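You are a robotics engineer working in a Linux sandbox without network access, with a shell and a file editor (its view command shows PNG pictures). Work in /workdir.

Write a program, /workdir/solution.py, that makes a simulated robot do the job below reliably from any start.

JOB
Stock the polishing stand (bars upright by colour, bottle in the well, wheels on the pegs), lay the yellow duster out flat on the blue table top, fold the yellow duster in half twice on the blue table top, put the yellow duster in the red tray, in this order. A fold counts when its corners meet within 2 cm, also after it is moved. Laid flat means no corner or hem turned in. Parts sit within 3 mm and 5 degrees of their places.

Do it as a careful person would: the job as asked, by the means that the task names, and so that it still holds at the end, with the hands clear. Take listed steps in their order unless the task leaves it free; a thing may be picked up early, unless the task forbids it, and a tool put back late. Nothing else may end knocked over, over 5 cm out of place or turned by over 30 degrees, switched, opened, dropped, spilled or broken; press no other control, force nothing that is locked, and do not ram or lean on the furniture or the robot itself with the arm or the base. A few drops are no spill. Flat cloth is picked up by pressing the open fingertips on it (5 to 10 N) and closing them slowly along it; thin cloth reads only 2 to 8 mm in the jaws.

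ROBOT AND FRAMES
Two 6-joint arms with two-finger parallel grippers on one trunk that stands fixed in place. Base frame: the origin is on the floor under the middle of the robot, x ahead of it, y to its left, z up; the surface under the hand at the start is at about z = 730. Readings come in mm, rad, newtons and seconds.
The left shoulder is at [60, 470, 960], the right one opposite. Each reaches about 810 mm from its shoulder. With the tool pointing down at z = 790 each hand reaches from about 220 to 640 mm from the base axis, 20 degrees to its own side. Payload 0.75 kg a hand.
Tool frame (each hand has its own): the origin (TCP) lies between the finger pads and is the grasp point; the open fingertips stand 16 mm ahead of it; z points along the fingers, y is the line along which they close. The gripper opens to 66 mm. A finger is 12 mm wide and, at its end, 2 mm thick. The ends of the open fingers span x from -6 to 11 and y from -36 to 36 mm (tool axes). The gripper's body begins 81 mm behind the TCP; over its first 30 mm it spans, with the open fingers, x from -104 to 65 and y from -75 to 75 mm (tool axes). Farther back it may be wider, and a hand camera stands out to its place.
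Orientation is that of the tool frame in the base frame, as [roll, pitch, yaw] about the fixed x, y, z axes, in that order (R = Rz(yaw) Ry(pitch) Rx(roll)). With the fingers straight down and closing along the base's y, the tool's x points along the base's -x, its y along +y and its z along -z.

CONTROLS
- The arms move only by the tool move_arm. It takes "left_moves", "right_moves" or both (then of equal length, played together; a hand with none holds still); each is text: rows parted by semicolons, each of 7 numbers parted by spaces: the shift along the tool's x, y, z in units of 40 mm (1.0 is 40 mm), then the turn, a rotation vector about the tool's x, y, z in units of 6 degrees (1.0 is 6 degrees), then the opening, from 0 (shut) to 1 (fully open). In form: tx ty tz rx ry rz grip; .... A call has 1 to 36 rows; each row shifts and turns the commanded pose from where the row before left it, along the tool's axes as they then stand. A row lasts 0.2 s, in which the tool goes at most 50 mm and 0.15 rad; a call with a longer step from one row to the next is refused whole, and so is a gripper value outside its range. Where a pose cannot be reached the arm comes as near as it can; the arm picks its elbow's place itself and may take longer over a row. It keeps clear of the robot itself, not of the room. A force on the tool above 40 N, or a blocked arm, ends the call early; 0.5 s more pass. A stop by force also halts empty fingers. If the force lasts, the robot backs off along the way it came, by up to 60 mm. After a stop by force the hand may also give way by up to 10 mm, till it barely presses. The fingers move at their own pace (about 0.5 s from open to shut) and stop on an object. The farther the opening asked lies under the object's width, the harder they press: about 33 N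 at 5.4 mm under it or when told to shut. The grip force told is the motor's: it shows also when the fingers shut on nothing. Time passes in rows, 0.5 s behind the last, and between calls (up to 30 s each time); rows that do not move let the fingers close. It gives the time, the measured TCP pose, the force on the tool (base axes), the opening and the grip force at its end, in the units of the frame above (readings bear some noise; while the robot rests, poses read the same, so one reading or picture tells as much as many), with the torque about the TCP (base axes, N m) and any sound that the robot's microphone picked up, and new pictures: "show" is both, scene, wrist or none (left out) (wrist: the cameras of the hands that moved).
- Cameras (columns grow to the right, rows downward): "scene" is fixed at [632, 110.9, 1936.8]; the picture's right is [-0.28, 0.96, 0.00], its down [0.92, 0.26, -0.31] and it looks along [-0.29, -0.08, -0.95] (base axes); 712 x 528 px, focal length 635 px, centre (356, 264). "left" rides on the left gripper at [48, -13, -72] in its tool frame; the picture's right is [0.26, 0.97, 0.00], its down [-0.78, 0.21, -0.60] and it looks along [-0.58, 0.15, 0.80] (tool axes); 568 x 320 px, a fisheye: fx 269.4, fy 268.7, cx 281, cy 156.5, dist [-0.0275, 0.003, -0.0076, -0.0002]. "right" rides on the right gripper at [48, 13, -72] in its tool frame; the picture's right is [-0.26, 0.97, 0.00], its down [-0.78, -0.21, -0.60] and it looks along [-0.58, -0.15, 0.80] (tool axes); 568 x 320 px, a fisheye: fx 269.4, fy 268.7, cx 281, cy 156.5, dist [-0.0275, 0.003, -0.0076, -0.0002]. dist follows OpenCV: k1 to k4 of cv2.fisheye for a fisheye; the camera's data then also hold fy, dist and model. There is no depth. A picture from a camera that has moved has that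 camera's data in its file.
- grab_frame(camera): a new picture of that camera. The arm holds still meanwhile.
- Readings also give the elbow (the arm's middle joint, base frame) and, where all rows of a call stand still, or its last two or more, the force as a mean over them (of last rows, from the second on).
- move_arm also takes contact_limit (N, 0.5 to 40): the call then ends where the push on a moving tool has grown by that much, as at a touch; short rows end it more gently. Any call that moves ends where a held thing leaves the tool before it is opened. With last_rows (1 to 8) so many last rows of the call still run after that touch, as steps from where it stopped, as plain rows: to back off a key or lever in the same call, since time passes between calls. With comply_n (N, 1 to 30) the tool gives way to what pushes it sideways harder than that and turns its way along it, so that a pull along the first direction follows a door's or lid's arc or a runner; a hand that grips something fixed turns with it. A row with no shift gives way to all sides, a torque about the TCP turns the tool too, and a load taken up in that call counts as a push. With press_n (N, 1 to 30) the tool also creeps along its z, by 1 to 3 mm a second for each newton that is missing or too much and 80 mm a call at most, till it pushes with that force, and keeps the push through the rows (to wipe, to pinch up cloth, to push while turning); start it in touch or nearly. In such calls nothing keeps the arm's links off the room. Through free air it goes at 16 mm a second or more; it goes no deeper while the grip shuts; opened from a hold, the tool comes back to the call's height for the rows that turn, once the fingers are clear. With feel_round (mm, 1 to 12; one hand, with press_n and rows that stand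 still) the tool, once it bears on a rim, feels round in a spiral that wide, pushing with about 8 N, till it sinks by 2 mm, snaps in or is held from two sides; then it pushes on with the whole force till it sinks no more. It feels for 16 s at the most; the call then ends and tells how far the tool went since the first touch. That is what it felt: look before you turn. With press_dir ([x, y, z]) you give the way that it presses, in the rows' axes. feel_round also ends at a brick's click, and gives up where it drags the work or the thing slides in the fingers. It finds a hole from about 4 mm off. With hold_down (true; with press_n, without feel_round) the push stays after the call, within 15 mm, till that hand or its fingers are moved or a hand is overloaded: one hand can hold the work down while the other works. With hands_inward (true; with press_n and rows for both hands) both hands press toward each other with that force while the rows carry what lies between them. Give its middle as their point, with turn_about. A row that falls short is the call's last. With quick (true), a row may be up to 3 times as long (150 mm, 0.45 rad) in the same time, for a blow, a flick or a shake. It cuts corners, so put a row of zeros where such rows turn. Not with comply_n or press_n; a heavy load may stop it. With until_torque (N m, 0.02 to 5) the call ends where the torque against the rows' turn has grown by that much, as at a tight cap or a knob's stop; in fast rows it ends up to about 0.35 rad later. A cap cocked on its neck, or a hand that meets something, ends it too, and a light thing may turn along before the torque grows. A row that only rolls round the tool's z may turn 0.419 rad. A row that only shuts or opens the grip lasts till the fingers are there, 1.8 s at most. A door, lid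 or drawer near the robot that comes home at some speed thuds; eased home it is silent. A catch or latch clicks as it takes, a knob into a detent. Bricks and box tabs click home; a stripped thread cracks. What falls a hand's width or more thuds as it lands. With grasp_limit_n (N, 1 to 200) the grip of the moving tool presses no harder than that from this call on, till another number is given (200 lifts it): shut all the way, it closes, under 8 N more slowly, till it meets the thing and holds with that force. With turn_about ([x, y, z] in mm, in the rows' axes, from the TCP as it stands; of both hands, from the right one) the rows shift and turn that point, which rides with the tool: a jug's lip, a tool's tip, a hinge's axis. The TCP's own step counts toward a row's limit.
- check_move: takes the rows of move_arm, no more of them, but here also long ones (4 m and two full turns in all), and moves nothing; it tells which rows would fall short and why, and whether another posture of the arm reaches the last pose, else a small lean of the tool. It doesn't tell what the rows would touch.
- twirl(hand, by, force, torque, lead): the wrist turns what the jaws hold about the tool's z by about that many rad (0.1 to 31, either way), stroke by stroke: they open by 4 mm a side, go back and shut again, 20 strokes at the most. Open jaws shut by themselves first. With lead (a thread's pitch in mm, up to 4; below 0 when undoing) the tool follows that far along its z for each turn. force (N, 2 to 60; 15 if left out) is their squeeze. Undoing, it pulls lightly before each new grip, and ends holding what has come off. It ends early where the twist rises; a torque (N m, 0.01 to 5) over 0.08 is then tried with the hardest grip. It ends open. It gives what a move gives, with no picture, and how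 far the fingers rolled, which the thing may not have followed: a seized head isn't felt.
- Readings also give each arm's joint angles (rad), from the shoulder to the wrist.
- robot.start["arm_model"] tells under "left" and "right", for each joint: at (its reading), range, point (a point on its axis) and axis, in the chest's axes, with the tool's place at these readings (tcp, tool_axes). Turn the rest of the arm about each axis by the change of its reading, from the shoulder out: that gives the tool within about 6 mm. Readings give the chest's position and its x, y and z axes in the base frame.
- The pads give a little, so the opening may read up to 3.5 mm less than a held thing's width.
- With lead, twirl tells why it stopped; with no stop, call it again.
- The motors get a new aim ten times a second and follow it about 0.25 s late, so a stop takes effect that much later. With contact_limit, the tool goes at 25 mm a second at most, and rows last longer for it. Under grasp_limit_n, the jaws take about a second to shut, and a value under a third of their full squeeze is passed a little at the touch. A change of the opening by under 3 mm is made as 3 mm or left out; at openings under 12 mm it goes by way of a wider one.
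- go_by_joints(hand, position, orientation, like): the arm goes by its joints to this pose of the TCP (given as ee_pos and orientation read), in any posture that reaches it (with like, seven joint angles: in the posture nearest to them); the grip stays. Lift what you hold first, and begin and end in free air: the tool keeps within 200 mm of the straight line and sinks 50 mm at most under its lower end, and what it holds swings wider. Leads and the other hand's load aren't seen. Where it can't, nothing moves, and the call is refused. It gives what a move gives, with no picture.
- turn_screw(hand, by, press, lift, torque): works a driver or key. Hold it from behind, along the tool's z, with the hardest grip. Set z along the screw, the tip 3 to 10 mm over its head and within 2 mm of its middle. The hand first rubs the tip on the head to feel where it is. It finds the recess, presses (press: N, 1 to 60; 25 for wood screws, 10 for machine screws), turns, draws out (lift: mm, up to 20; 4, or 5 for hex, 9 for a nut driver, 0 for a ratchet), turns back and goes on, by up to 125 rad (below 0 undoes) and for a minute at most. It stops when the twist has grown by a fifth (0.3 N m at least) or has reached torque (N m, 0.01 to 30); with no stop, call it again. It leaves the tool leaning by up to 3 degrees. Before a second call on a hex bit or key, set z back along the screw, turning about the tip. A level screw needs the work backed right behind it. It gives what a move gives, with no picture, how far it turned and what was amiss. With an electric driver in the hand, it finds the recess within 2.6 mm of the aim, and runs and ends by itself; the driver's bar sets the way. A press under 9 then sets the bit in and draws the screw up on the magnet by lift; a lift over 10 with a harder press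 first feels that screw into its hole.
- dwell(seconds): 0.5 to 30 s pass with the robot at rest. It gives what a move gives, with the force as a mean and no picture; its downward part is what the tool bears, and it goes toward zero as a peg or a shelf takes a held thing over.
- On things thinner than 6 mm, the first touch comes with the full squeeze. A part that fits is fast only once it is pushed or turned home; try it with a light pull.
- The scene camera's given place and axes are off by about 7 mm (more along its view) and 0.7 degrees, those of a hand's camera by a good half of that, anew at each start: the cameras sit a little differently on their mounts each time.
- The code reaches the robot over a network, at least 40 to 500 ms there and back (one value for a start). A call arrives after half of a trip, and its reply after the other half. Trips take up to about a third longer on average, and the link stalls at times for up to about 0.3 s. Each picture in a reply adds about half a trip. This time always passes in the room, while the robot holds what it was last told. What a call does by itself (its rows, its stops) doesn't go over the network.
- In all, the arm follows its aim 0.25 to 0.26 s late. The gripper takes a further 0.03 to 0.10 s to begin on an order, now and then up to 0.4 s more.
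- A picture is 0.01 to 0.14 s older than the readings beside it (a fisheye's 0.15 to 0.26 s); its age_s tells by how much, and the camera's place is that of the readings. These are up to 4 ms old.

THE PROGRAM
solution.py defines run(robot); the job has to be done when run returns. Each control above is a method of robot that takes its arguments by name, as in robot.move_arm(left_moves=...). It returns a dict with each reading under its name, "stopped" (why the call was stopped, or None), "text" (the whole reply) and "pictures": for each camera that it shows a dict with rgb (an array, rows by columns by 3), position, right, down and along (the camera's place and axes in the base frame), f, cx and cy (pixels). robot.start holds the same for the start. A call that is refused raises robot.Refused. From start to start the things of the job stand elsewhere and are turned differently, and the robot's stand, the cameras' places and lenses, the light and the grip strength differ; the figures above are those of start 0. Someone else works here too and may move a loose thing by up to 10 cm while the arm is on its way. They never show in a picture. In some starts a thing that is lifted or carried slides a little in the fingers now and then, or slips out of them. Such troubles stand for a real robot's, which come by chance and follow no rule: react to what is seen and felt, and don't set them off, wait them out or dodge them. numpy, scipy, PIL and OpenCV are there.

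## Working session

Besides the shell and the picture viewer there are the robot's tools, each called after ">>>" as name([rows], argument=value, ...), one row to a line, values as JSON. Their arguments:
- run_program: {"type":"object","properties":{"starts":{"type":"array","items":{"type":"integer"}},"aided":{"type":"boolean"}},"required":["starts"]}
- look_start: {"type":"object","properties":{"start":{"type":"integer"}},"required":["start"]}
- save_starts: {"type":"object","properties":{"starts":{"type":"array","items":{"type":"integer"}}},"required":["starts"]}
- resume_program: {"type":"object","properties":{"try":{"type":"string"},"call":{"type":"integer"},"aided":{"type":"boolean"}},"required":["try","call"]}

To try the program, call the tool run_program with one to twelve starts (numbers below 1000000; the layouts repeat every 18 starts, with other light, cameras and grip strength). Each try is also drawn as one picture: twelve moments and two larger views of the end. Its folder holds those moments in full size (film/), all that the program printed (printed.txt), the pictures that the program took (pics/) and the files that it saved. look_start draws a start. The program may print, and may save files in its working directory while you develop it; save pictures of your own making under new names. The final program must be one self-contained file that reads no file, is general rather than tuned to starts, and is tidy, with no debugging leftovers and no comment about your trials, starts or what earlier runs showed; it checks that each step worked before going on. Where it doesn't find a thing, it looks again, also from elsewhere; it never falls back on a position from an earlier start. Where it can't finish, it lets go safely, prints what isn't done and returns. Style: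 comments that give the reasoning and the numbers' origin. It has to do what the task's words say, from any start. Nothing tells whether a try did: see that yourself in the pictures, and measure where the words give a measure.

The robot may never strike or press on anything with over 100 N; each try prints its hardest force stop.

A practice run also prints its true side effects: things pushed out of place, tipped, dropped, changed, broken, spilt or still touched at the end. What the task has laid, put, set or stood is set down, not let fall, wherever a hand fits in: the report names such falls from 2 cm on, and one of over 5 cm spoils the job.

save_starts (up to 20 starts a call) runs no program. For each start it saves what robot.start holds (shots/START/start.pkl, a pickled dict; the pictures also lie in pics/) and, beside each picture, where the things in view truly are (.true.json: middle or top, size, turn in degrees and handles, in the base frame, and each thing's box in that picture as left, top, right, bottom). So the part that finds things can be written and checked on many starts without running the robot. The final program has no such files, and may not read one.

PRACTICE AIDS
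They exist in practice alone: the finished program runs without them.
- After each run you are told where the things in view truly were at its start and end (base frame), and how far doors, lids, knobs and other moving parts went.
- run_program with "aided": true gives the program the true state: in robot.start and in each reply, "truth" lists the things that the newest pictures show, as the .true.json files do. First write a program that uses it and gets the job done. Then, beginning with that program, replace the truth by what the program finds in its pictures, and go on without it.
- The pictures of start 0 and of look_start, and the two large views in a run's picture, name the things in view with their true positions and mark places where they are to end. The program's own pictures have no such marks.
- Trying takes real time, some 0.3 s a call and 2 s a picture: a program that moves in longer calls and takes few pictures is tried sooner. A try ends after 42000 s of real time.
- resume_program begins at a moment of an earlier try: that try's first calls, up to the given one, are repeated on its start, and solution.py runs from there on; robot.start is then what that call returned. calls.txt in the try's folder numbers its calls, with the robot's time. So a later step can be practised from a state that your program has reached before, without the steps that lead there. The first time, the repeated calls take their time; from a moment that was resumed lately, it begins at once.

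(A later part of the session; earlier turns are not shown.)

```bash
cd /workdir && cat sim/cl.py; cat sim/r7.py; ls sim/*.c* sim/*.so; grep -l -i "trail" sim/*.py; ls sim/st | head -20
```

```text
"""my own rough model of the duster (numpy, guessed parameters) and two floating hands; mm, vertex mass 1"""
import os; os.environ['OMP_NUM_THREADS']=os.environ['OPENBLAS_NUM_THREADS']='1'
import sys; sys.path.insert(0,'/workdir/dev')
import numpy as np, time, cv2, scipy.sparse as sp
from scipy.spatial.transform import Rotation
N=13; NV=N*N; G=9810.
def cr(u,v): return u[:,[1,2,0]]*v[:,[2,0,1]]-u[:,[2,0,1]]*v[:,[1,2,0]]
def dot(u,v): return np.einsum('ij,ij->i',u,v)
FV=np.array([(x,side*out,16-up) for side in (1,-1) for up in (0,75) for x in (-1.4-0.19*up,8.2+0.15*up) for out in (0,2+0.45*up)]); FS=np.repeat([1,-1],8)
FQ=[(0,1,3,2),(0,2,6,4),(1,3,7,5),(0,1,5,4),(2,3,7,6)]
FT=np.array([t for a,b,c,d in FQ for t in ((a,b,c),(a,c,d))]); FE=np.array([(0,1),(1,3),(3,2),(2,0),(0,4),(1,5),(2,6),(3,7)])
DEF=dict(dt=0.0008,mut=0.4,muc=0.5,muf=1.0,c=22.,yld=45.,tray=(400,425),ks=0.25,kd=0.25,kc=1.,air=0.5,b=0.,thick=2.5)
class Sim:
    def __init__(s,**k):
        P=s.P={**DEF,**k}; h=292/(N-1); g=(np.arange(N)-6)*h; s.x0=np.array([(x,y,0) for x in g for y in g])/1000
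        s.tri=np.array([t for i in range(N-1) for j in range(N-1) for a in [i*N+j] for t in ((a,a+N,a+N+1),(a,a+N+1,a+1))]); E={}
        for t in s.tri:
            for i in range(3): E[t[i],t[(i+1)%3]]=t[(i+2)%3]
        s.H=np.array([(a,b,c,E[b,a]) for (a,b),c in E.items() if a<b and (b,a) in E]); s.E=np.array(sorted({tuple(sorted(e)) for e in E})); ne=len(s.E)
        s.D=sp.csr_matrix((np.tile([-1.,1],ne),s.E.ravel(),np.arange(ne+1)*2),(ne,NV)); s.DT=s.D.T.tocsr(); s.L0=np.linalg.norm(s.D@s.x0,axis=1)*1000; s.L=s.L0.copy()
        s.ke=np.where(s.L0>h*1.1,P['kd'],P['ks'])
        L=np.linalg.norm(s.x0[s.H[:,0]]-s.x0[s.H[:,1]],axis=1)*1000; s.k=P['c']**3*G/h**2*L*L/(h*h)*2*P['dt']**2; s.rest=np.zeros(len(L)); s.th=np.zeros(len(L)); s.idx=(s.H.T[:,:,None]*3+np.arange(3)).ravel()
        tx,ty=P['tray']; rim=np.array([(tx+a*102.5,ty+b*102.5,z) for z in (-5,24) for a,b in ((1,1),(-1,1),(-1,-1),(1,-1))]); o=NV+32
        s.x=np.vstack([s.x0*1000,np.zeros((32,3)),rim]); s.v=np.zeros_like(s.x)      # v: mm per step
        s.AT=np.vstack([s.tri,*[FT+NV+8*i for i in range(4)],[(o+a,o+b,o+c) for i in range(4) for j in [(i+1)%4] for a,b,c in ((i,j,j+4),(i,j+4,i+4))]])
        s.AE=np.vstack([s.E,*[FE+NV+8*i for i in range(4)],[(o+4+i,o+4+(i+1)%4) for i in range(4)]]); V=np.arange(len(s.x))
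        s.okVT=~(V[:,None,None]==s.AT).any(2)&((V[:,None]<NV)|(s.AT[:,0]<NV))
        s.okEE=~(s.E[:,None,:,None]==s.AE[None,:,None,:]).any((2,3))&(np.arange(ne)[:,None]<np.arange(len(s.AE)))
        s.aim={}; s.ext={}; s.kick=0; s.pins={}; s.ids=np.zeros(0,int); s.n=s.T=np.zeros((0,3)); s.xb=None; s.count=0; s.TT=np.zeros((NV,2)); s.fb=0
        for n,y in (('left',1),('right',-1)): s.put(n,np.array([0,1000.*y,500]),np.eye(3),66)
    def X(s): return s.x[:NV].copy()
    def setX(s,X): s.x[:NV]=X; s.v[:]=0; s.xb=None; s.L=np.linalg.norm(s.D@X,axis=1)
    def bend(s):
        a,b,c,d=(s.x[s.H[:,i]] for i in range(4)); e=b-a; ca=c-a; da=d-a; n1=cr(e,ca); n2=cr(da,e); l2=dot(e,e); l=np.sqrt(l2)
        th=np.arctan2(dot(cr(n2,n1),e)/l,dot(n1,n2)); dth=(th-s.th+np.pi)%(2*np.pi)-np.pi; s.th=th=s.th+dth
        y=np.radians(s.P['yld']); s.rest=np.clip(s.rest,np.minimum(th,3.1)-y,np.maximum(th,-3.1)+y)
        T=-s.k*(th-s.rest+s.P['b']*th+dth*1.5+6*(th-th.clip(-3.04,3.04)))
        g1=n1*(T*l/np.maximum(dot(n1,n1),5e4))[:,None]; g2=n2*(T*l/np.maximum(dot(n2,n2),5e4))[:,None]; gb=-(dot(ca,e)/l2)[:,None]*g1-(dot(da,e)/l2)[:,None]*g2
        s.fb=np.bincount(s.idx,np.concatenate([-g1-g2-gb,gb,g1,g2]).ravel(),3*NV).reshape(-1,3)-s.v[:NV]*s.P['air']*s.P['dt']; s.fb[:,2]-=G*s.P['dt']**2*(1-s.kick)
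    def broad(s):
        x=s.x.astype(np.float32); s.xb=s.x.copy(); m=7; T=x[s.AT]; lo,hi=T.min(1)-m,T.max(1)+m; ok=s.okVT.copy()
        for k in range(3): ok&=(x[:,None,k]>lo[:,k])&(x[:,None,k]<hi[:,k])
        s.vt=np.nonzero(ok); T=x[s.AE]; lo,hi=T.min(1)-m/2,T.max(1)+m/2; ok=s.okEE.copy(); ne=len(s.E)
        for k in range(3): ok&=(hi[:ne,None,k]>lo[:,k])&(lo[:ne,None,k]<hi[:,k])
        i,j=np.nonzero(ok); a=x[s.E[i,0]]; u=x[s.E[i,1]]-a; c=x[s.AE[j,0]]; w=x[s.AE[j,1]]-c; r=a-c; A,B,C,D,E=dot(u,u),dot(u,w),dot(w,w),dot(u,r),dot(w,r)
        p=((B*E-C*D)/(A*C-B*B+1)).clip(0,1); q=((B*p+E)/C).clip(0,1); p=((B*q-D)/A).clip(0,1); d=r+p[:,None]*u-q[:,None]*w; k=dot(d,d)<m*m; s.ee=i[k],j[k]
    def narrow(s):
        x=s.x
        if s.xb is None or np.abs(x-s.xb).max()>3.5: s.broad()
        i,j=s.vt; t=s.AT[j]; a=x[t[:,0]]; u=x[t[:,1]]-a; w=x[t[:,2]]-a; r=x[i]-a; A,B,C,D,E=dot(u,u),dot(u,w),dot(w,w),dot(u,r),dot(w,r); det=A*C-B*B+1e-6
        p=(C*D-B*E)/det; q=(A*E-B*D)/det; k=np.flatnonzero((p>-.02)&(q>-.02)&(p+q<1.02)); p,q=p[k],q[k]
        I1=np.c_[i[k],t[k]]; W1=np.c_[np.ones(len(k)),p+q-1,-p,-q]; n1=cr(u[k],w[k]); id1=i[k]*1000+j[k]
        i,j=s.ee; a=x[s.E[i,0]]; u=x[s.E[i,1]]-a; c=x[s.AE[j,0]]; w=x[s.AE[j,1]]-c; r=a-c; A,B,C,D,E=dot(u,u),dot(u,w),dot(w,w),dot(u,r),dot(w,r); det=A*C-B*B+1e-6
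        p=(B*E-C*D)/det; q=(A*E-B*D)/det; k=np.flatnonzero((p>0)&(p<1)&(q>0)&(q<1)&(det>0.06*A*C)); p,q=p[k],q[k]
        I=np.vstack([I1,np.c_[s.E[i[k]],s.AE[j[k]]]]); W=np.vstack([W1,np.c_[1-p,p,q-1,-q]]); n=np.vstack([n1,cr(u[k],w[k])]); ids=np.r_[id1,1000000+i[k]*1000+j[k]]
        n/=np.sqrt(dot(n,n))[:,None]+1e-9; gap=dot(n,np.einsum('ij,ijk->ik',W,x[I])); sign=np.sign(gap); T=np.zeros_like(n)
        if len(s.ids):
            at=np.searchsorted(s.ids,ids).clip(0,len(s.ids)-1); old=s.ids[at]==ids; sign[old]=np.sign(dot(s.n[at[old]],n[old])); T[old]=s.T[at[old]]
        gap*=sign; k=(gap<5)&(gap>-2.5); I,W=I[k],W[k]; s.n=(n*sign[:,None])[k]; s.ids=ids[k]; s.T=T[k]; rigid=(I>=NV).any(1)
        s.W=sp.csr_matrix((W.ravel(),I.ravel(),np.arange(len(I)+1)*4),(len(I),len(x))); s.WT=s.W.T
        s.thick=np.where(rigid,1.0,s.P['thick']); s.mu=np.where((I>=NV+32).any(1),s.P.get('mur',s.P['mut']),np.where(rigid,s.P['muf'],s.P['muc']))
        aW=np.abs(W)*(I<NV); load=np.bincount(I.ravel(),(aW*aW.sum(1)[:,None]).ravel(),len(x)); s.kk=np.minimum(0.2,0.9/(load[I].max(1,initial=0)+1e-6))[:,None]
    def step(s):
        P=s.P; x,v=s.x,s.v; s.count+=1
        if s.xb is None or s.count>=s.next: s.narrow(); s.next=s.count+int(np.clip(1.2/(np.abs(v).max()+1e-6),3,24))
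        if s.count%3==0: s.bend()
        e=s.D@x[:NV]; L=np.sqrt(dot(e,e)); dl=L-s.L0; f=s.fb-s.DT@(e*((s.ke*np.maximum(dl,dl*P['kc'])+0.08*(L-s.L))/L)[:,None]); s.L=L
        if len(s.ids):
            u=s.W@v; un=dot(u,s.n); pen=s.thick-dot(s.W@x,s.n); Nf=np.maximum(0,pen-0.5*un)*(pen>0); ut=u-un[:,None]*s.n; T=s.T+ut
            T*=np.minimum(1,s.mu*Nf/(np.sqrt(dot(T,T))+1e-12))[:,None]; f+=(s.WT@(s.kk*(Nf[:,None]*s.n-1.5*T+0.5*s.T)))[:NV]; s.T=T
        pen=1.25-x[:NV,2]; Nf=np.maximum(0,pen-0.7*v[:NV,2])*(pen>0); T=s.TT+v[:NV,:2]; T*=np.minimum(1,P['mut']*Nf/(np.hypot(T[:,0],T[:,1])+1e-12))[:,None]; f[:,2]+=0.25*Nf; f[:,:2]-=0.15*(1.7*T-0.7*s.TT); s.TT=T
        v[:NV]+=f
        for n,(vs,W,Wi,A) in s.pins.items():
            h=s.sl(n); v[vs]+=(Wi@(0.25*(A@x[h]-W@x[vs])+0.6*(A@v[h]-W@v[vs]))).clip(-1.5,1.5)
        x+=v
    def sl(s,n): o=NV+16*(n=='right'); return slice(o,o+16)
    def fix(s,n,items):
        if not items: s.pins.pop(n,None); return
        vs=np.unique([s.tri[t] for t,*_ in items]); W=np.zeros((len(items),len(vs))); A=np.zeros((len(items),16))
        for i,(t,b,loc,side) in enumerate(items):
            W[i,np.searchsorted(vs,s.tri[t])]=b
            for k,sd in enumerate((1,-1)): A[i,8*k:8*k+8]=np.r_[loc,1]@np.linalg.pinv(np.c_[FV[8*k:8*k+8],np.ones(8)])*(0.5 if side==0 else side==sd)
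        s.pins[n]=vs,W,W.T@np.linalg.inv(W@W.T+0.05*np.eye(len(W))),A
    def cast(s,o,u):
        """(distance, triangle, weights) of the layers on a line"""
        T=s.X()[s.tri]; A=np.stack([T[:,1]-T[:,0],T[:,2]-T[:,0],np.tile(-u,(len(T),1))],2); ok=np.abs(np.linalg.det(A))>1; A[~ok]=np.eye(3)
        r=np.linalg.solve(A,(o-T[:,0])[...,None])[...,0]; hit=ok&(r[:,0]>=0)&(r[:,1]>=0)&(r[:,:2].sum(1)<1)
        return sorted([(r[t,2],t,(1-r[t,0]-r[t,1],r[t,0],r[t,1])) for t in np.flatnonzero(hit)],key=lambda h:h[0])
    def under(s,n,p,R,w):
        out=[]
        for side in (1,-1):
            for x in (-1.4,8.2):
                o=p+R@(x,side*(w/2+1),16); o[2]=0; out.append((side,o,s.cast(o,np.array([0,0,1.]))))
        return out
    def clamp(s,n):
        p,R,w=s.hand(n); items=[]; layers=0; s.ext.pop(n,0)
        for x,z in ((-1.4,14),(8.2,14),(3.4,6),(3.4,-2),(11,-12)):
            hits=[h for h in s.cast(p+R@(x,0,z),R[:,1]) if abs(h[0])<w/2+3]; layers=max(layers,len(hits))
            items+=[(t,b,(x,(i-(len(hits)-1)/2)*2.4,z),0) for i,(_,t,b) in enumerate(hits)]
        s.fix(n,items); return layers
    def hand(s,n): a=s.aim[n]; return a[0]*1000,a[1],a[2]*1000
    def verts(s,p,R,w,n=None): return (FV+np.outer(FS*w/2,(0,1,0))+np.outer(2.5*(FS==s.ext.get(n,0)),(0,0,1)))@R.T+p
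    def put(s,n,p,R,w): s.aim[n]=[p/1000,R.copy(),w/1000]; s.x[s.sl(n)]=s.verts(p,R,w); s.v[s.sl(n)]=0; s.xb=None
    def row(s,goals,T=0.2):
        m=max(1,round(T/0.04)); k=int(T/m/s.P['dt']); was={n:s.verts(*s.hand(n),n) for n in s.aim}
        for n,(p,R,w) in goals.items(): s.aim[n]=[p/1000,R.copy(),w/1000]
        for j in range(m):
            for n in s.aim: s.v[s.sl(n)]=(was[n]+(j+1)/m*(s.verts(*s.hand(n),n)-was[n])-s.x[s.sl(n)])/k*(0.27 if s.lag and n in s.pins else 1)
            s.next=0
            for i in range(k): s.step()
        s.v[NV:]=0
    lag=False
    def save(s): return dict(x=s.X(),rest=s.rest.copy(),th=s.th.copy())
    def load(s,S): s.setX(S['x']); s.rest=S['rest'].copy(); s.th=S['th'].copy(); s.pins={}; s.ids=np.zeros(0,int)
    def corners(s): return s.X()[[0,N*(N-1),N*N-1,N-1]]
"""fold 1 with standing near corners"""
import r5
from r5 import *
LAYS.update({
 'step':[(155,H+14,25),(155,H-7,25),None,(145,118,25),(85,112,25),(55,92,25),(25,60,25),(3,25,25),(0,20,25)],
 'long':[(215,H+14,25),(215,H-7,25),None,(170,120,25),(100,105,25),(61,81,25),(28,48,25),(3,23,25),(0,20,25)],
 'long2':[(215,H+14,25),(215,H-7,25),None,(180,110,25),(100,90,25),(61,70,25),(28,45,25),(3,23,25),(0,20,25)],
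 'ramp':[(215,H+14,25),(215,H-7,25),None,(100,90,25),(28,45,25),(3,23,25),(0,20,25)],
 'low':[(215,H+14,25),(215,H-7,25),None,(170,100,25),(120,50,25),(60,30,25),(0,20,25)],
 'high':[(155,H+14,25),(155,H-7,25),None,(145,112,25),(60,102,25),(25,65,25),(3,25,25),(0,20,25)],
 })
for n in (155,185,215,250):
    LAYS['a%d'%n]=[(n,H+14,25),(n,H-9,25),None,(50,92,25),(22,56,25),(3,24,25),(0,20,25)]
    LAYS['b%d'%n]=[(n,H+14,25),(n,H-9,25),None,(36,74,25),(18,50,25),(3,24,25),(0,20,25)]
_h=r5.hung
def hung(k):
    r,P=_h(k); g=np.random.default_rng(k+99); kind=1+(k//2)%2; ang=g.uniform(70,100); idx=[0,N*(N-1),N*N-1,N-1]
    c=[c for c in (1,3) if r.F[idx[c],0]<0][0]; r.crease(c,kind,SIGN*ang); r.s.P['air']=15; r.s.row({},0.6); r.s.P['air']=.5
    X=r.s.X(); P['c']='%s kind %d ang %d out %d c %d'%('L4' if r.F[idx[c],1]>0 else 'L1',kind,ang,X[idx[c],0]-r.end[0]-70,P['c']); return r,P
SIGN=1
r5.hung=hung
if __name__=='__main__':
    film=[] if len(sys.argv)>3 else None
    for k in eval(sys.argv[1]):
        o=[trial(k,n,film) for n in sys.argv[2].split(',')]; P=o[0][0]; print(k,P['c'],P['mut'],P['mur'],' | '.join(x[1] for x in o),round(time.time()-T0),flush=True)
    if film: show(film,10,.5,out='/workdir/v/%s.png'%sys.argv[3])
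0.pkl
1.pkl
10.pkl
11.pkl
2.pkl
3.pkl
4.pkl
5.pkl
6.pkl
7.pkl
8.pkl
9.pkl
b2.pkl
b3.pkl
b6.pkl
b7.pkl
b8.pkl
b9.pkl
h0.pkl
h1.pklls: cannot access 'sim/*.c*': No such file or directory
ls: cannot access 'sim/*.so': No such file or directory
```

```bash
cd /workdir && cat sim/r5.py | head -50; grep -n "def " sim/r1.py | head -30; sed -n 1,14p sim/r1.py; grep -n -A14 "^def pic\|^def draw\|^def render" sim/*.py | head -60
```

```text
"""fold 1 onto the rim on the model"""
from r1 import *
import os
H=lib.HALF
LAYS={'now':[(155,H+14,25),(155,H-7,25),None,(94,110,25),(61,81,25),(28,48,25),(3,23,25),(0,20,25)],
 'step':[(155,H+14,25),(155,H-7,25),None,(140,120,25),(82,116,25),(52,94,25),(25,62,25),(3,25,25),(0,20,25)],
 'zip':[(155,H+14,25),(155,H-7,45),None,(110,112,50),(70,85,50),(35,52,45),(3,23,30),(0,20,25)],
 'go':[(165,H+14,25),(165,H+4,25),None,(94,110,25),(61,81,25),(28,48,25),(3,23,25),(0,20,25)],
}
def hung(k):
    g=np.random.default_rng(k); mu=round(g.uniform(.6,1.1),2); P=dict(c=round(g.uniform(15,21)),yld=85,mut=mu,muc=mu,mur=round(g.uniform(.35,.8),2),thick=2.2); r=Rig('163_start109/ck249.pkl',**P); w,s=r.w,r.s; r.park()
    F=r.F=s.x0*1000@rot_z(k%2*np.pi/2).T; u=np.abs(F[:,0]); end=np.array([322,w.tray.p[1]-105+24-H+g.uniform(-3,3)]); s.th[:]=0; s.rest=g.normal(0,14*DEG,len(s.rest))
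    for a in np.linspace(0,1.5,5): s.setX(np.c_[F[:,0]*np.cos(a),F[:,1],-u*np.sin(a)]); s.bend()
    s.setX(np.c_[np.sign(F[:,0])*np.interp(u,(0,24,48),(0,1.4,3)),F[:,1],-u]+(end[0]+70,end[1]-50,H+26+13)); s.bend(); w.rolls=dict(left=0,right=0)
    for a,sd in zip(w.arms,(1,-1)):
        q=max(reaching(a,np.r_[end+(70,-50+sd*133),730+H+26],-sd*np.pi/2,0),key=lambda q:min(.1,a.room(q))-.01*abs(1+q.R[2,2])); r.fly(a,q,opening=0); s.put(a.name,q.p-Z,q.R,5.5); s.clamp(a.name); r.held[a.name]=5.5; a.width=3
    s.P['air']=15; s.row({},0.6); s.P['air']=.5; r.end=end; return r,P
def trial(k,name,film):
    r,P=hung(k); w=r.w; r.view=dict(az=75,el=20,scale=1.3,centre=np.r_[r.end+(90,110),85],size=(300,260)); r.every=2 if film is not None else 0
    L=LAYS[name]; i=L.index(None); last=(*((tips(w.left)+tips(w.right))/2),0)
    for part,speed in ((L[:i],15),(L[i+1:],22)):
        S=paced([last,*((*at(r.end+(q[0],q[3] if len(q)>3 else 0),q[1]+q[2]/2),q[2]/266) for q in part)],speed); last=S[-1]; r.film=[]
        with contextlib.redirect_stdout(io.StringIO()): w.bear({a:w.carried(a,[reaching(a,q[:3]+sd*133*np.array((0,np.cos(q[3]),np.sin(q[3]))),-sd*np.pi/2,0) for q in S],0) for a,sd in zip(w.arms,(1,-1))})
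    X=r.s.X(); v=lambda a,b:X[norm(r.F[:,:2]-(a,b)).argmin()]; f=lambda d:','.join('%d'%x for x in d)
    if film is not None: film+=r.film[:5]
    return P,'%s R %s L %s'%(name,f(v(146,-146)-v(-146,-146)),f(v(146,146)-v(-146,146)))
if __name__=='__main__':
    film=[] if len(sys.argv)>3 else None
    for k in eval(sys.argv[1]):
        o=[trial(k,n,film) for n in sys.argv[2].split(',')]; P=o[0][0]; print(k,P['c'],P['mut'],P['mur'],' | '.join(x[1] for x in o),round(time.time()-T0),flush=True)
    if film: show(film,10,.5,out='/workdir/v/%s.png'%sys.argv[3])
5:def strip(k,ck='163_start109/ck249.pkl'):
15:def state(r):
"""plan R on the model"""
from rig import *
import io,contextlib,pickle,json
lib.peek=lambda *a:None; lib.cloth_in=lambda c,h:c; Cloth.view=property(lambda c:c)
def strip(k,ck='163_start109/ck249.pkl'):
    g=np.random.default_rng(k); mu=round(g.uniform(.55,.9),2)+.5*(k>11); P=dict(c=[13,14,15,16,17,18,16,18,20,22,24,26][k//2],yld=85,mut=mu,muc=mu,b=0.,thick=2.2); r=Rig(ck,**P); w,s=r.w,r.s; w.settle=lambda *a:0; r.park()
    F=s.x0*1000@rot_z(k%2*np.pi/2).T; x0=max(322,w.tray.p[0]-100)-13; rim=w.tray.p[1]-105; oh=g.uniform(21,27); t=146-F[:,1]   # t from the left end
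    z=np.interp(t,(0,oh+6,oh+75),(27,27,0)); y=rim+oh-t+np.interp(t,(oh+6,oh+75),(0,5.5)); u=np.abs(F[:,0])
    X=np.c_[x0+u,y,z+1.4+np.where(u<1,1.5,3.0*(F[:,0]>0))]; 
    s.th[:]=0
    for a in np.linspace(0,3.0,8):
        s.setX(np.c_[np.where(F[:,0]>0,-u*np.cos(a),u),F[:,1],np.where(F[:,0]>0,u*np.sin(a),0)]); s.bend()
    s.setX(X); s.bend(); s.rest+=g.normal(0,8*DEG,len(s.rest)); s.P['air']=20; s.row({},0.5); s.P['air']=.5; r.F=F
    return r,P
sim/rig.py:16:def draw(s,X=None,az=35,el=28,scale=1.5,centre=None,size=(420,300),hands=True):
sim/rig.py-17-    X=s.X() if X is None else X; c=(X.min(0)+X.max(0))/2 if centre is None else centre; e=np.array([np.cos(az*DEG)*np.cos(el*DEG),np.sin(az*DEG)*np.cos(el*DEG),np.sin(el*DEG)]); r=unit(np.cross(UP,e)); u=np.cross(e,r)
sim/rig.py-18-    pr=lambda P:np.c_[(P-c)@r*scale+size[0]/2,-(P-c)@u*scale+size[1]/2,(P-c)@e]; V=pr(X); im=np.full((size[1],size[0],3),(120,140,170),np.uint8); zb=np.full(im.shape[:2],-1e9); L=unit(np.array([.3,-.4,.85]))
sim/rig.py-19-    for t in s.tri:
sim/rig.py-20-        A=V[t]; x0,y0=np.floor(A[:,:2].min(0)).astype(int).clip(0); x1,y1=np.minimum(np.ceil(A[:,:2].max(0)).astype(int)+1,size); M=np.c_[A[:,:2],np.ones(3)]
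sim/rig.py-21-        if x1<=x0 or y1<=y0 or abs(np.linalg.det(M))<1: continue
sim/rig.py-22-        yy,xx=np.mgrid[y0:y1,x0:x1]; b=np.dstack([xx,yy,np.ones_like(xx)])@np.linalg.inv(M); z=b@A[:,2]; m=(b.min(2)>=-1e-6)&(z>zb[y0:y1,x0:x1])
sim/rig.py-23-        n=unit(np.cross(X[t[1]]-X[t[0]],X[t[2]]-X[t[0]])); col=np.array((250,215,60) if n@e>0 else (250,150,70))*(0.62+0.38*(n@L)*np.sign(n@e))
sim/rig.py-24-        zb[y0:y1,x0:x1][m]=z[m]; im[y0:y1,x0:x1][m]=(col*np.where(b.min(2)[m]<0.025,0.8,1)[:,None]).astype(np.uint8)
sim/rig.py-25-    for k,i in enumerate([0,N*(N-1),N*N-1,N-1]): q=tuple(V[i,:2].astype(int).tolist()); cv2.circle(im,q,2,(255,0,255),-1); cv2.putText(im,str(k),(q[0]+3,q[1]),0,.35,(120,0,120),1)
sim/rig.py-26-    for n in s.aim if hands else ():
sim/rig.py-27-        p,R,w=s.hand(n)
sim/rig.py-28-        for side in (1,-1): cv2.polylines(im,[pr(p+np.array([(-9,side*w/2,-24),(-1.4,side*w/2,16),(8.2,side*w/2,16),(14,side*w/2,-24)])@R.T)[:,:2].astype(np.int32)],False,(0,0,0),1)
sim/rig.py-29-    return im
sim/rig.py-30-class Rig:
```

```bash
cd /workdir && ./b.sh main_k5 >/dev/null; python3 build.py; cat build.py | head -30; sed -n 1,15p sim/rig.py; cat > sim/u1.py <<'EOF'
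"""trail lays on the model"""
from rig import *
import pickle,os
L=292*2**.5-28
def mat(s,uv):
    F=s.x0[:,:2]*1000
    for t,T in enumerate(s.tri):
        b=np.linalg.solve(np.c_[F[T],np.ones(3)].T,np.r_[uv,1])
        if b.min()>-1e-6: return t,b
def hang(k):
    g=np.random.default_rng(k); mu=round(g.uniform(.6,1.0),2); s=Sim(c=round(g.uniform(15,21)),yld=85,mut=mu,muc=mu,thick=2.2,tray=(450,295),air=1.0)
    sx,sy=((-1,-1),(1,-1))[k%2]; c=146*np.array([sx,sy]); a,b=np.array([-sx,0.]),np.array([0.,-sy])
    if k//2%2: a,b=b,a
    R=hand_turn(angle_of(a)); sd=np.sign(R[:2,1]@b); sa=np.sign(R[:2,0]@a)
    items=[(*mat(s,c+al*a+d*b),(3.4+sa*(al-15),y*sd,z),0) for al,d,y,z in ((10,24.3,0,2),(20,24.3,0,2),(15,12.3,-2,14),(15,36.3,2,14))]
    head=g.uniform(-np.pi,np.pi); f='/workdir/sim/st/u%d.pkl'%k; Rn=rot_z(head)@R
    if os.path.exists(f): s.load(pickle.load(open(f,'rb')))
    else:
        s.rest=g.normal(0,g.uniform(12,24)*DEG,len(s.rest)); s.setX(s.x0*1000+(-300,0,1.3)); p=np.r_[c+15*a+24*b-(300,0),17.]; s.put('left',p,R,60); s.fix('left',items); s.P['air']=6; s.row({},.1)
        e=np.array([-300.,0,L+60])
        for u in np.linspace(0,1,9)[1:]: s.row({'left':(p+(e-p)*(u**2,u**2,min(1,u*1.3)),rot_z(head*u**2)@R,60)},.16)
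        s.row({},.7); pickle.dump(s.save(),open(f,'wb')); s.P['air']=1.
    return s,items,Rn
def lay(k,pts,film=None):
    s,items,R=hang(k); p=np.array(pts[0])+(0,0,16); s.setX(s.X()+p-(-300,0,L+60)); s.put('left',p,R,60); s.fix('left',items); s.lag=True
    for q in list(pts[1:])+[pts[-1]]:
        s.row({'left':(np.array(q)+(0,0,16),R,60)})
        if film is not None: film.append(draw(s,az=-40,el=25,scale=.45,centre=np.array([430,0,170]),size=(240,240)))
    s.fix('left',[]); s.put('left',np.array([0,1000.,500]),R,60); s.row({},.2); return s
B=[i*N for i in range(N-1)]+[N*(N-1)+j for j in range(N-1)]+[(N-1-i)*N+N-1 for i in range(N-1)]+[N-1-j for j in range(N-1)]
def score(s):
    X=s.X(); m=np.zeros((500,500),np.uint8); U=((X[:,:2]-(0,-500))/2*16).astype(np.int32); cnt=np.zeros((500,500))
    for t in s.tri: cv2.fillConvexPoly(m,U[t],1,8,4)
    D=cv2.distanceTransform(m,cv2.DIST_L2,5)*2; d=D[U[:,1]//16,U[:,0]//16]; best=(0,0,0,0)
    for c in range(4):
        for sd in (1,-1):
            v=[B[(12*c+sd*j)%48] for j in range(13)]; P=X[v,:2]
            for n in range(12,2,-1):
                w=unit(P[n]-P[0])
                if d[v[:n+1]].max()<9 and np.abs(cross(P[:n]-P[0],w)).max()<4+n and norm(P[n]-P[0])>22*n:
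                    inw=left_of(w)*np.sign(left_of(w)@(X[:,:2].mean(0)-P[0])); a=angle_of(inw)/DEG
                    lay=max(len(s.cast(np.r_[q+14*inw,0],UP)) for q in (P[0]+15*w,P[n]-15*w))
                    if abs(a)<75: best=max(best,(n*24,round(a),lay,c))
                    break
    return round(m.sum()*4/292**2*100),best
tip=np.array([312.,-145])
def cur(course=42):
    way=rot_z(course*DEG)[:2,0]; return [q-(0,0,730) for q in flinging(tip+L*way,-way,L-240,L-10,L+15)]
def slow(st,speed=30): return paced([(tip[0]+x,tip[1]+y,z) for x,y,z in st],speed)
def fl(way,o,drop,st,run=230,speed=30):
    w=rot_z(way*DEG)[:2,0]; o=tip+o
    return [np.r_[o+run*w,L+55],np.r_[o+.47*run*w,L+37],np.r_[o,L+55],np.r_[o+25*w,L+15-drop]]+list(paced([np.r_[o+25*w,L+15-drop]]+[(tip[0]+x,tip[1]+y,z) for x,y,z in st],speed))[1:]
V={'cur':cur(),'cur55':cur(55),
 'L':slow([(0,-30,L+25),(0,-20,L-10),(0,200,300),(10,290,240),(100,290,215),(200,280,140),(265,270,50),(275,270,9)]),
 'Ll':slow([(0,-30,L+25),(0,-20,L-10),(-20,200,270),(-20,290,200),(100,300,170),(220,280,110),(290,260,40),(300,260,9)]),
 'Lx':slow([(40,-30,L+25),(40,-20,L-10),(-20,200,300),(-40,300,230),(100,290,200),(220,240,130),(300,200,50),(310,195,9)]),
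 'diag':slow([(-30,-30,L+25),(-22,-22,L-10),(130,120,300),(220,200,170),(280,255,40),(286,258,9)]),
 'fL':fl(90,(0,20),90,[(0,100,270),(0,290,230),(100,290,205),(200,280,140),(265,270,50),(275,270,9)]),
}
if __name__=='__main__':
    names=sys.argv[2].split(','); ims=[];lab=[]; t0=time.time(); R={n:[] for n in names}
    for k in eval(sys.argv[1]):
        for n in names:
            s=lay(k,V[n]); r=score(s); R[n].append(r); ims.append(draw(s,az=0,el=89,scale=.36,centre=np.array([450,0,0]),size=(170,170),hands=False)); lab.append('%d %s %d %d/%d'%(k,n,r[0],*r[1][:2]))
        print(k,' | '.join('%s %2d %3d %3d %d'%(n,R[n][-1][0],*R[n][-1][1][:3]) for n in names),round(time.time()-t0),flush=True)
    for n in names: print(n,'area',round(np.mean([r[0] for r in R[n]])),'ok',sum(r[1][0]>=120 for r in R[n]),'long',sum(r[1][0]>=190 for r in R[n]),'of',len(R[n]))
    show(ims,len(names)*max(1,9//len(names)),1,lab,out='/workdir/v/%s.png'%sys.argv[3])
EOF
cd sim; (timeout 200 python3 u1.py 'range(0,4)' cur,L,Lx,fL a > a.txt 2>&1 &) ; timeout 200 python3 u1.py 'range(4,8)' cur,L,Lx,fL b > b.txt 2>&1; sleep 3; cat a.txt b.txt
```

```text
import sys,glob,re
parts=sorted(glob.glob('/workdir/src/*.py'))
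txt='\n\n'.join(open(p).read().strip('\n')+'\n' for p in parts)
open('/workdir/dev/lib.py','w').write(txt)
if len(sys.argv)>1:
    txt+='\n\n'+open('/workdir/dev/debug.py').read()+'\n\n'+open(sys.argv[1]).read()
else:
    txt='\n'.join(l for l in txt.split('\n') if not (l.endswith('# dbg') or re.match(r'\s*(note|cloth_truth|checkpoint|spy_corner)\(',l)))
    compile(txt,'solution','exec')
open('/workdir/solution.py','w').write(txt)
"""the program's own motions on the model"""
from cl import *
from dry import *
import lib,dry
Z=np.array([0,0,730.])
def cloth_truth(*a): pass
lib.cloth_truth=cloth_truth
def outline(X,tri):
    im=np.zeros((1000,900),np.uint8)
    for t in tri: cv2.fillConvexPoly(im,np.rint((X[t,:2]+(0,300))*8).astype(np.int32),1,shift=3)
    P=gaussian_filter1d(max(cv2.findContours(im,cv2.RETR_EXTERNAL,cv2.CHAIN_APPROX_NONE)[0],key=len)[:,0]-(0,300.),2.0,axis=0,mode='wrap')
    if cross(P,np.roll(P,-1,0)).sum()<0: P=P[::-1]
    c=Cloth.__new__(Cloth); a=np.r_[0,np.cumsum(norm(P-np.roll(P,-1,0)))]
    c.outline=np.array([np.interp(np.arange(0,a[-1],STEP),a[:-1],x) for x in P.T]).T; c.area=cross(P,np.roll(P,-1,0)).sum()/2
    c.middle=mask_pixels(im).mean(0)-(0,300); c.free=np.ones(len(c.outline),bool); return c
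0 cur 65 192   4 1 | L 60 240  -9 1 | Lx 66 240 -29 1 | fL 56 168 -12 1 16
1 cur 96 240  -5 1 | L 39 120   5 2 | Lx 46 168  -2 2 | fL 54 216   1 2 34
2 cur 66  96 -20 1 | L 56   0   0 0 | Lx 60 216 -42 1 | fL 44 168 -15 1 50
3 cur 74 168 -10 2 | L 61 264  -2 1 | Lx 55 288 -32 1 | fL 61 288 -11 1 66
cur area 75 ok 3 long 2 of 4
L area 54 ok 3 long 2 of 4
Lx area 57 ok 4 long 3 of 4
fL area 54 ok 4 long 2 of 4
4 cur 51 120  67 1 | L 58 264 -13 2 | Lx 51  96 -44 1 | fL 56   0   0 0 16
5 cur 47 264  59 1 | L 64   0   0 0 | Lx 70 288 -42 1 | fL 47   0   0 0 31
6 cur 52 288  20 1 | L 47 264  -6 2 | Lx 36 120  -8 1 | fL 42 144   1 3 49
7 cur 100 288   1 1 | L 67 264  -8 1 | Lx 61 288 -23 1 | fL 72 288  -3 1 64
cur area 62 ok 4 long 3 of 4
L area 59 ok 3 long 3 of 4
Lx area 54 ok 3 long 2 of 4
fL area 54 ok 2 long 1 of 4
```

View /workdir/v/a.png

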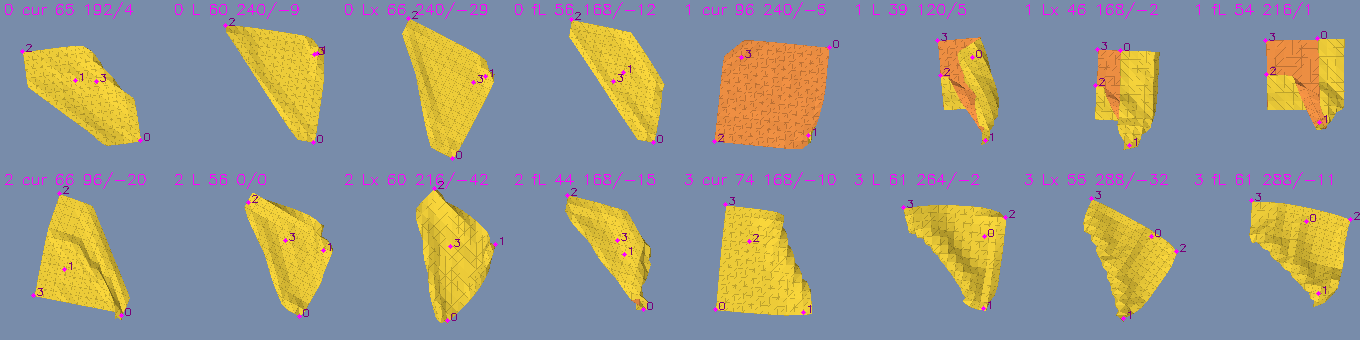

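```bash
cd /workdir/dev && cat > t121.py <<'EOF'
from t120 import *
import collections
num=lambda s:[float(x) for x in re.findall(r'-?\d+\.?\d*',s)]
S=list(states())
for s in S:
    v=load(s['d']+'/v%03d.pkl'%s['n']); s['c']=tc(v); s['T']=v.d['given']['table']; c=cloth_in(v,2); s['share']=c.area/SIDE**2; s['outline']=c.outline
    s['corners']=[(k.point,k.angle,k.doubt,k.chance,k.legs) for k in c.corners()]
    s['press']=[num(l.split('pressed')[1])[:2] for l in s['text'].split('\n') if '] pressed' in l]
    s['widths']=[num(l)[-1] for l in s['text'].split('\n') if '] pinched' in l]
pickle.dump(S,open('states.pkl','wb'))
EOF
time python3 t121.py; cat > t122.py <<'EOF'
from off import *
import collections
S=pickle.load(open('states.pkl','rb')); R=collections.defaultdict(list)
def nxt(i):
    j=i+1
    while j<len(S) and S[j]['d']==S[i]['d'] and (S[j]['next'] in 'RI' and S[j]['next'] or S[j]['lost']): j+=1
    return j if j+1<len(S) and S[j+1]['d']==S[i]['d'] else None
for i,s in enumerate(S):
    if s['next']!='T' or s['lost'] or not s['press']: continue
    j=nxt(i)
    if j is None: continue
    n=S[i+1]; far=n['outline'][np.argmax(n['outline']@(1,1))]; d=norm(n['c'][:,:2]-far); k=d.argmin(); kind=('stiff','soft')[k%2] if d[k]<45 else 'other'
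    res='T' if S[j]['next']=='T' else 'good' if S[j+1]['share']>.68 else 'poor'
    R[s['flats']>0,kind].append(res); R['Tx',round(s['T'][0]/50)*50,s['flats']>0].append(res); R['w',min(4,int(s['widths'][0]))].append(res); R['rep',min(3,len(s['done'])-len(s['done'].rstrip('T')))].append(res)
for k in sorted(R,key=str): print(k,len(R[k]),dict(collections.Counter(R[k])))
EOF
python3 t122.py
```

```text
('Tx', 400, False) 27 {'poor': 6, 'T': 14, 'good': 7}
('Tx', 400, True) 34 {'T': 26, 'poor': 4, 'good': 4}
('Tx', 450, False) 40 {'good': 18, 'T': 14, 'poor': 8}
('Tx', 450, True) 88 {'T': 62, 'good': 9, 'poor': 17}
('Tx', 500, False) 90 {'good': 29, 'T': 52, 'poor': 9}
('Tx', 500, True) 42 {'T': 30, 'poor': 11, 'good': 1}
('rep', 0) 138 {'good': 43, 'T': 68, 'poor': 27}
('rep', 1) 62 {'T': 46, 'good': 7, 'poor': 9}
('rep', 2) 44 {'T': 29, 'poor': 9, 'good': 6}
('rep', 3) 77 {'T': 55, 'poor': 10, 'good': 12}
('w', 1) 16 {'good': 4, 'T': 8, 'poor': 4}
('w', 2) 94 {'good': 28, 'T': 52, 'poor': 14}
('w', 3) 108 {'T': 74, 'poor': 18, 'good': 16}
('w', 4) 103 {'T': 64, 'good': 20, 'poor': 19}
(False, 'other') 32 {'poor': 8, 'good': 12, 'T': 12}
(False, 'soft') 78 {'good': 34, 'T': 33, 'poor': 11}
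(False, 'stiff') 47 {'T': 35, 'good': 8, 'poor': 4}
(True, 'other') 70 {'T': 49, 'good': 5, 'poor': 16}
(True, 'soft') 31 {'T': 20, 'good': 5, 'poor': 6}
(True, 'stiff') 63 {'T': 49, 'poor': 10, 'good': 4}
real	0m40.243s
user	0m36.561s
sys	0m2.549s
```

```bash
cd /workdir && sed -n 1,110p src/20_vision.py; cat dev/debug.py; grep -n -A16 "^def report" dev/*.py | grep -v old | head -40
```

```text
# ---------------------------------------------------------------- cameras and edge fitting

class Lens:
    """Maps between a camera's own frame and its pixels (pinhole, or OpenCV's fisheye)."""

    def __init__(self, picture):
        self.focal = np.array([picture["f"], picture.get("fy", picture["f"])])
        self.centre = np.array([picture["cx"], picture["cy"]], float)
        self.dist = picture.get("dist")

    def stretch(self, angle):
        return np.polyval([*self.dist[::-1], 1.0], angle * angle)

    def pixels(self, X):
        if self.dist is None:
            return X[..., :2] / X[..., 2:] * self.focal + self.centre
        radius = np.hypot(X[..., 0], X[..., 1]) + 1e-9
        angle = np.minimum(np.arctan2(radius, X[..., 2]), 1.4)      # the model turns back beyond 80 degrees
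        return X[..., :2] * (angle * self.stretch(angle) / radius)[..., None] * self.focal + self.centre

    def rays(self, pixels):
        m = (np.asarray(pixels, float) - self.centre) / self.focal
        if self.dist is None:
            return unit(np.concatenate([m, np.ones_like(m[..., :1])], -1))
        radius = norm(m) + 1e-9
        angle = radius
        for _ in range(6):
            angle = radius / self.stretch(angle)
        return np.concatenate([m * (np.sin(angle) / radius)[..., None], np.cos(angle)[..., None]], -1)


def given_pose(picture):
    axes = np.array([picture["right"], picture["down"], picture["along"]], float).T
    return Pose(picture["position"], Rotation.from_matrix(axes).as_matrix())


class View:
    """A picture with its camera's pose; `clear` marks the pixels that nothing of the robot covers."""

    def __init__(self, picture, pose):
        self.picture, self.rgb = picture, np.asarray(picture["rgb"], np.float32)
        self.lens, self.pose = Lens(picture), pose
        self.clear = np.ones(self.rgb.shape[:2], bool)
        self.blur, self.blurred = None, None
        smooth = cv2.GaussianBlur(self.rgb, (0, 0), 0.7)
        logs = np.log(smooth + 4)
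        self.light = smooth.mean(2)
        self.chroma = np.dstack([logs[..., 0] - logs[..., 1], logs[..., 2] - logs[..., 1]])

    def project(self, points, pose=None):
        pose = pose or self.pose
        return self.lens.pixels((np.asarray(points, float) - pose.p) @ pose.R)

    def lift(self, pixels, height):
        """The points `height` over the table that show at these pixels."""
        rays = self.lens.rays(pixels) @ self.pose.R.T
        return self.pose.p + rays * (TABLE_Z + height - self.pose.p[2]) / np.minimum(rays[..., 2:], -1e-3)

    def spots(self, height=0.0):
        """The same for every pixel of the picture."""
        return self.lift(np.indices(self.clear.shape)[::-1].transpose(1, 2, 0), height)

    def colours(self, pixels, blur=0.6):
        if blur != self.blur:
            self.blur, self.blurred = blur, cv2.GaussianBlur(self.rgb, (0, 0), blur)
        where = [pixels[..., 1], pixels[..., 0]]
        return np.stack([map_coordinates(self.blurred[..., k], where, order=1, mode="nearest") for k in range(3)], -1)

    def shows(self, pixels, border=3):
        rows, columns = self.clear.shape
        x, y = np.rint(pixels[..., 0]).astype(int), np.rint(pixels[..., 1]).astype(int)
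        inside = (x >= border) & (x < columns - border) & (y >= border) & (y < rows - border)
        return inside & self.clear[y.clip(0, rows - 1), x.clip(0, columns - 1)]

    def silhouette(self, points):
        """Mask of the convex body that the points span."""
        mask = np.zeros(self.clear.shape, np.uint8)
        pixels = np.clip(self.project(points), -2000, 2000)
        cv2.fillConvexPoly(mask, cv2.convexHull(np.rint(pixels * 8).astype(np.int32)), 1, shift=3)
        return mask > 0

    def cover(self, points, margin=2):
        self.clear = self.clear & ~grown(self.silhouette(points), margin)

    def table_chroma(self, region):
        """The blue top is the commonest bluish thing in a region of the table: take that colour."""
        chroma = self.chroma[region & self.clear]
        bluish = chroma[:, 1] - chroma[:, 0]
        low, high = np.percentile(bluish, (60, 92))
        return np.median(chroma[(bluish >= low) & (bluish <= high)], 0)

    def painted(self, colour):
        """Mask of one colour. Its limits lie between the clusters of log(R/G) and log(B/G), taken
        against the blue top's own, which cancels the light's and the camera's cast."""
        u, v = (self.chroma - self.reference).transpose(2, 0, 1)
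        if colour == "blue":
            mask = (v - u > 0.24) & (u < -0.1)
        elif colour == "green":
            mask = (u < -0.15) & (v < -0.3)
        elif colour == "brown":
            mask = (u > 0.42) & (u < 0.8) & (v < -0.55 * u) & (v > -1.25 * u)
        elif colour == "red":
            mask = (u > 0.65) & (v > -0.55 * u)
        elif colour == "yellow":
            mask = (v < -0.55) & (u > 0.1) & (v < -1.5 * u)
        else:
            mask = (np.hypot(u - 0.19, v + 0.22) < 0.16)        # grey or white
        return mask & (self.light > 22) & self.clear


import pickle, time, traceback
np.set_printoptions(suppress=True, precision=1, linewidth=220)
_OUT = open('out.txt', 'w')
_STATE = {'n': 0, 't': 0, 'log': [], 'w0': time.time()}
def note(*words):
    print('[%d %.0fs %.0fw]' % (_STATE['n'], _STATE['t'], time.time() - _STATE['w0']), *[('%.2f' % w if isinstance(w, float) else w) for w in words], file=_OUT, flush=True)
class Spy:
    def __init__(s, robot): s.r = robot; s.start = robot.start; s.Refused = robot.Refused; s.truth = robot.start.get('truth')
    def __getattr__(s, name):
        def call(**k):
            r = getattr(s.r, name)(**k); _STATE['n'] += 1; _STATE['t'] = r.get('time', _STATE['t'])
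            if r.get('truth'): s.truth = r['truth']
            s.last = r
            if r.get('stopped'): note('STOP', r['stopped'][:70])
            ex = [l for l in r['text'].split('\n') if not l.startswith(('time', 'left_', 'right_', 'chest', 'left joints', 'right joints', 'taken', 'stopped', 'stops so far'))]
            if ex: note('TEXT', ' / '.join(ex)[:200])
            return r
        return call
_look = World.look
def _spy_look(self, arm=None):
    v = _look(self, arm)
    d = dict(rgb=v.rgb.astype(np.uint8), lens=v.lens.__dict__, p=v.pose.p, R=v.pose.R, clear=np.packbits(v.clear), ref=v.reference, name=arm.name if arm else 'scene',
             truth=getattr(self.robot, 'truth', None), hands={a.name: (a.pose.p, a.pose.R, a.width) for a in self.arms}, given={k: self.given[k] + self.errors[k] for k in ('stand', 'table') if k in self.given})
    pickle.dump(d, open('v%03d.pkl' % _STATE['n'], 'wb'))
    v.number = _STATE['n']
    return v
World.look = _spy_look
def save_world(w, f='world.pkl'):
    pickle.dump(dict(errors=w.errors, given={k: (v.p, v.R) if isinstance(v, Pose) else v for k, v in w.given.items()}, refs=w.references), open(f, 'wb'))
class _P(pickle.Pickler):
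    def persistent_id(s, o):
        if isinstance(o, Pose): return ('Pose', o.p, o.R)
        if isinstance(o, Part): return ('Part', o.colour, o.pose.p, o.pose.R)
        if isinstance(o, Arm): return ('Arm', o.name)
        if isinstance(o, (View, Matches, Spy)): return ('none',)
        return None
def checkpoint(w, tag=''):
    note('CHECKPOINT', tag)
    d = {k: v for k, v in w.__dict__.items() if k not in ('robot', 'sightings', 'left', 'right', 'arms')}
    _P(open('ck%03d.pkl' % _STATE['n'], 'wb')).dump(dict(w=d, arms={a.name: a.__dict__ for a in w.arms}, n=_STATE['n'], truth=w.robot.truth))
def restore(cls, robot, path):
    w = cls.__new__(cls); w.robot = Spy(robot); w.left = Arm.__new__(Arm); w.right = Arm.__new__(Arm); w.arms = (w.left, w.right); w.sightings = []
    class U(pickle.Unpickler):
        def persistent_load(s, i): return Pose(i[1], i[2]) if i[0] == 'Pose' else getattr(w, i[1]) if i[0] == 'Arm' else Part(i[1], Pose(i[2], i[3])) if i[0] == 'Part' else None
    d = U(open(path, 'rb')).load(); w.__dict__.update(d['w'])
    for k, v in d['arms'].items(): getattr(w, k).__dict__.update(v)
    for a in w.arms: a.senses = np.where([1, 0, 0, 1, 0, 1], -np.sign(a.shoulder[1]), 1); a.strayed = False
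    _STATE['n'] = d['n']
    if not w.robot.truth: w.robot.truth = d['truth']
    return w
def resumed(robot):
    """The checkpoint, of those named in dev/resume.txt, that fits the state in which this run begins."""
    if robot.start['time'] < 0.5: return None
    class U(pickle.Unpickler):
        def persistent_load(s, i): return i
    def miss(path):
        d = U(open(path, 'rb')).load()
        return sum(norm(d['arms'][n]['read_pose'][1] - robot.start[n + '_ee_pos']) for n in ('left', 'right'))
    paths = ['/workdir/runs/' + l.strip() for l in open('/workdir/dev/resume.txt') if l.strip()]
    best = min(paths, key=miss); note('resumed', best, miss(best))
    return best
def true(w, name): return [t for t in (w.robot.truth or []) if t['name'] == name]
def cloth_truth(w, tag=''):
    if tag in ('tent', 'sheet', 'laid') or tag.endswith('!'): w.look()
    t = true(w, 'yellow duster')
    if not t: note(tag, 'no cloth truth'); return None
    c = np.array(t[0]['own_corners']); c[:, 2] -= 730
    note(tag, 'CLOTH', c.astype(int).tolist(), 'top', t[0]['top_z'] - 730, 'open', t[0].get('lies_open'))
    return c
def report(w, tag, cloth, ok=None):
    t = true(w, 'yellow duster'); m, ahead, size = cloth.frame()
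    words = [np.round(size), 'short %d' % cloth.shortfalls().max(), 'fill %.3f' % (cloth.area / size.prod()), round(angle_of(ahead) / DEG), ok]
    if t:
        t = t[0]; c = np.array(t['own_corners']) - (0, 0, 730)
        local = np.c_[(c[:, :2] - m) @ np.array([ahead, left_of(ahead)]).T, c[:, 2]]
        gaps = [(round(norm(c[i] - c[j])), round(norm((c[i] - c[j])[:2]))) for i in range(4) for j in range(i) if norm(c[i] - c[j]) < 120]
        words = [np.round(local).astype(int).tolist(), 'top', round(t['top_z'] - 730), 'GAP', gaps if len(gaps) < 3 else np.max(gaps, 0)] + words
    note('=', tag, *words); note('LAYERS', tag, layers(w)); checkpoint(w)
    if PEEK and tag in ('fold_second', 'into_tray') and size.max() < 190:
        survey(w, cloth, tag); w.park()
PEEK = False
def _failed_init(self, *a):
    Exception.__init__(self, *a); note('LOST', a, [f.name for f in traceback.extract_stack()[-6:-1]])
Failed.__init__ = _failed_init
dev/debug.py:70:def report(w, tag, cloth, ok=None):
dev/debug.py-71-    t = true(w, 'yellow duster'); m, ahead, size = cloth.frame()
dev/debug.py-72-    words = [np.round(size), 'short %d' % cloth.shortfalls().max(), 'fill %.3f' % (cloth.area / size.prod()), round(angle_of(ahead) / DEG), ok]
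dev/debug.py-73-    if t:
dev/debug.py-74-        t = t[0]; c = np.array(t['own_corners']) - (0, 0, 730)
dev/debug.py-75-        local = np.c_[(c[:, :2] - m) @ np.array([ahead, left_of(ahead)]).T, c[:, 2]]
dev/debug.py-76-        gaps = [(round(norm(c[i] - c[j])), round(norm((c[i] - c[j])[:2]))) for i in range(4) for j in range(i) if norm(c[i] - c[j]) < 120]
dev/debug.py-77-        words = [np.round(local).astype(int).tolist(), 'top', round(t['top_z'] - 730), 'GAP', gaps if len(gaps) < 3 else np.max(gaps, 0)] + words
dev/debug.py-78-    note('=', tag, *words); note('LAYERS', tag, layers(w)); checkpoint(w)
dev/debug.py-80-        survey(w, cloth, tag); w.park()
dev/debug.py-81-PEEK = False
dev/debug.py-82-def _failed_init(self, *a):
dev/debug.py-83-    Exception.__init__(self, *a); note('LOST', a, [f.name for f in traceback.extract_stack()[-6:-1]])
dev/debug.py-84-Failed.__init__ = _failed_init
--
dev/main_f.py:38:def report(w, tag, cloth, ok=None):
dev/main_f.py-39-    _report(w, tag, cloth, ok)
dev/main_f.py-41-        q = cloth.quad(); m = q.mean(0); c = q[np.argmax((q - m) @ (1, -1))]
dev/main_f.py-42-        corner_views(w, c, unit(c - m), tag); w.park()
--
dev/main_s1.py:1:def report(w):
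dev/main_s1.py-2-    for t in (w.robot.truth or []):
dev/main_s1.py-3-        if t['name'] in ('compound bar', 'felt wheel', 'polish bottle'):
dev/main_s1.py-4-            note('TRUE', t['name'], w.stand.inv()(t['centre']), t['yaw'], t['tilt'])
dev/main_s1.py-5-def run(robot):
dev/main_s1.py-6-    w = Stocker(Spy(robot))
dev/main_s1.py-7-    try:
dev/main_s1.py-8-        w.calibrate()
dev/main_s1.py-9-        for k, v in w.errors.items(): note(k, np.r_[v[:3], np.degrees(v[3:])] if 'mount' in k or k == 'scene' else np.degrees(v) if len(v) == 6 else v)
dev/main_s1.py-10-        note('stand', w.stand.p, w.stand.yaw / DEG, 'table', w.table.p, w.table.yaw / DEG, w.tag_votes.tolist())
dev/main_s1.py-11-        checkpoint(w)
dev/main_s1.py-12-        w.stock()
dev/main_s1.py-13-        w.look(); report(w)
dev/main_s1.py-14-        checkpoint(w)
dev/main_s1.py-15-    except Exception:
dev/main_s1.py-16-        note(traceback.format_exc())
```

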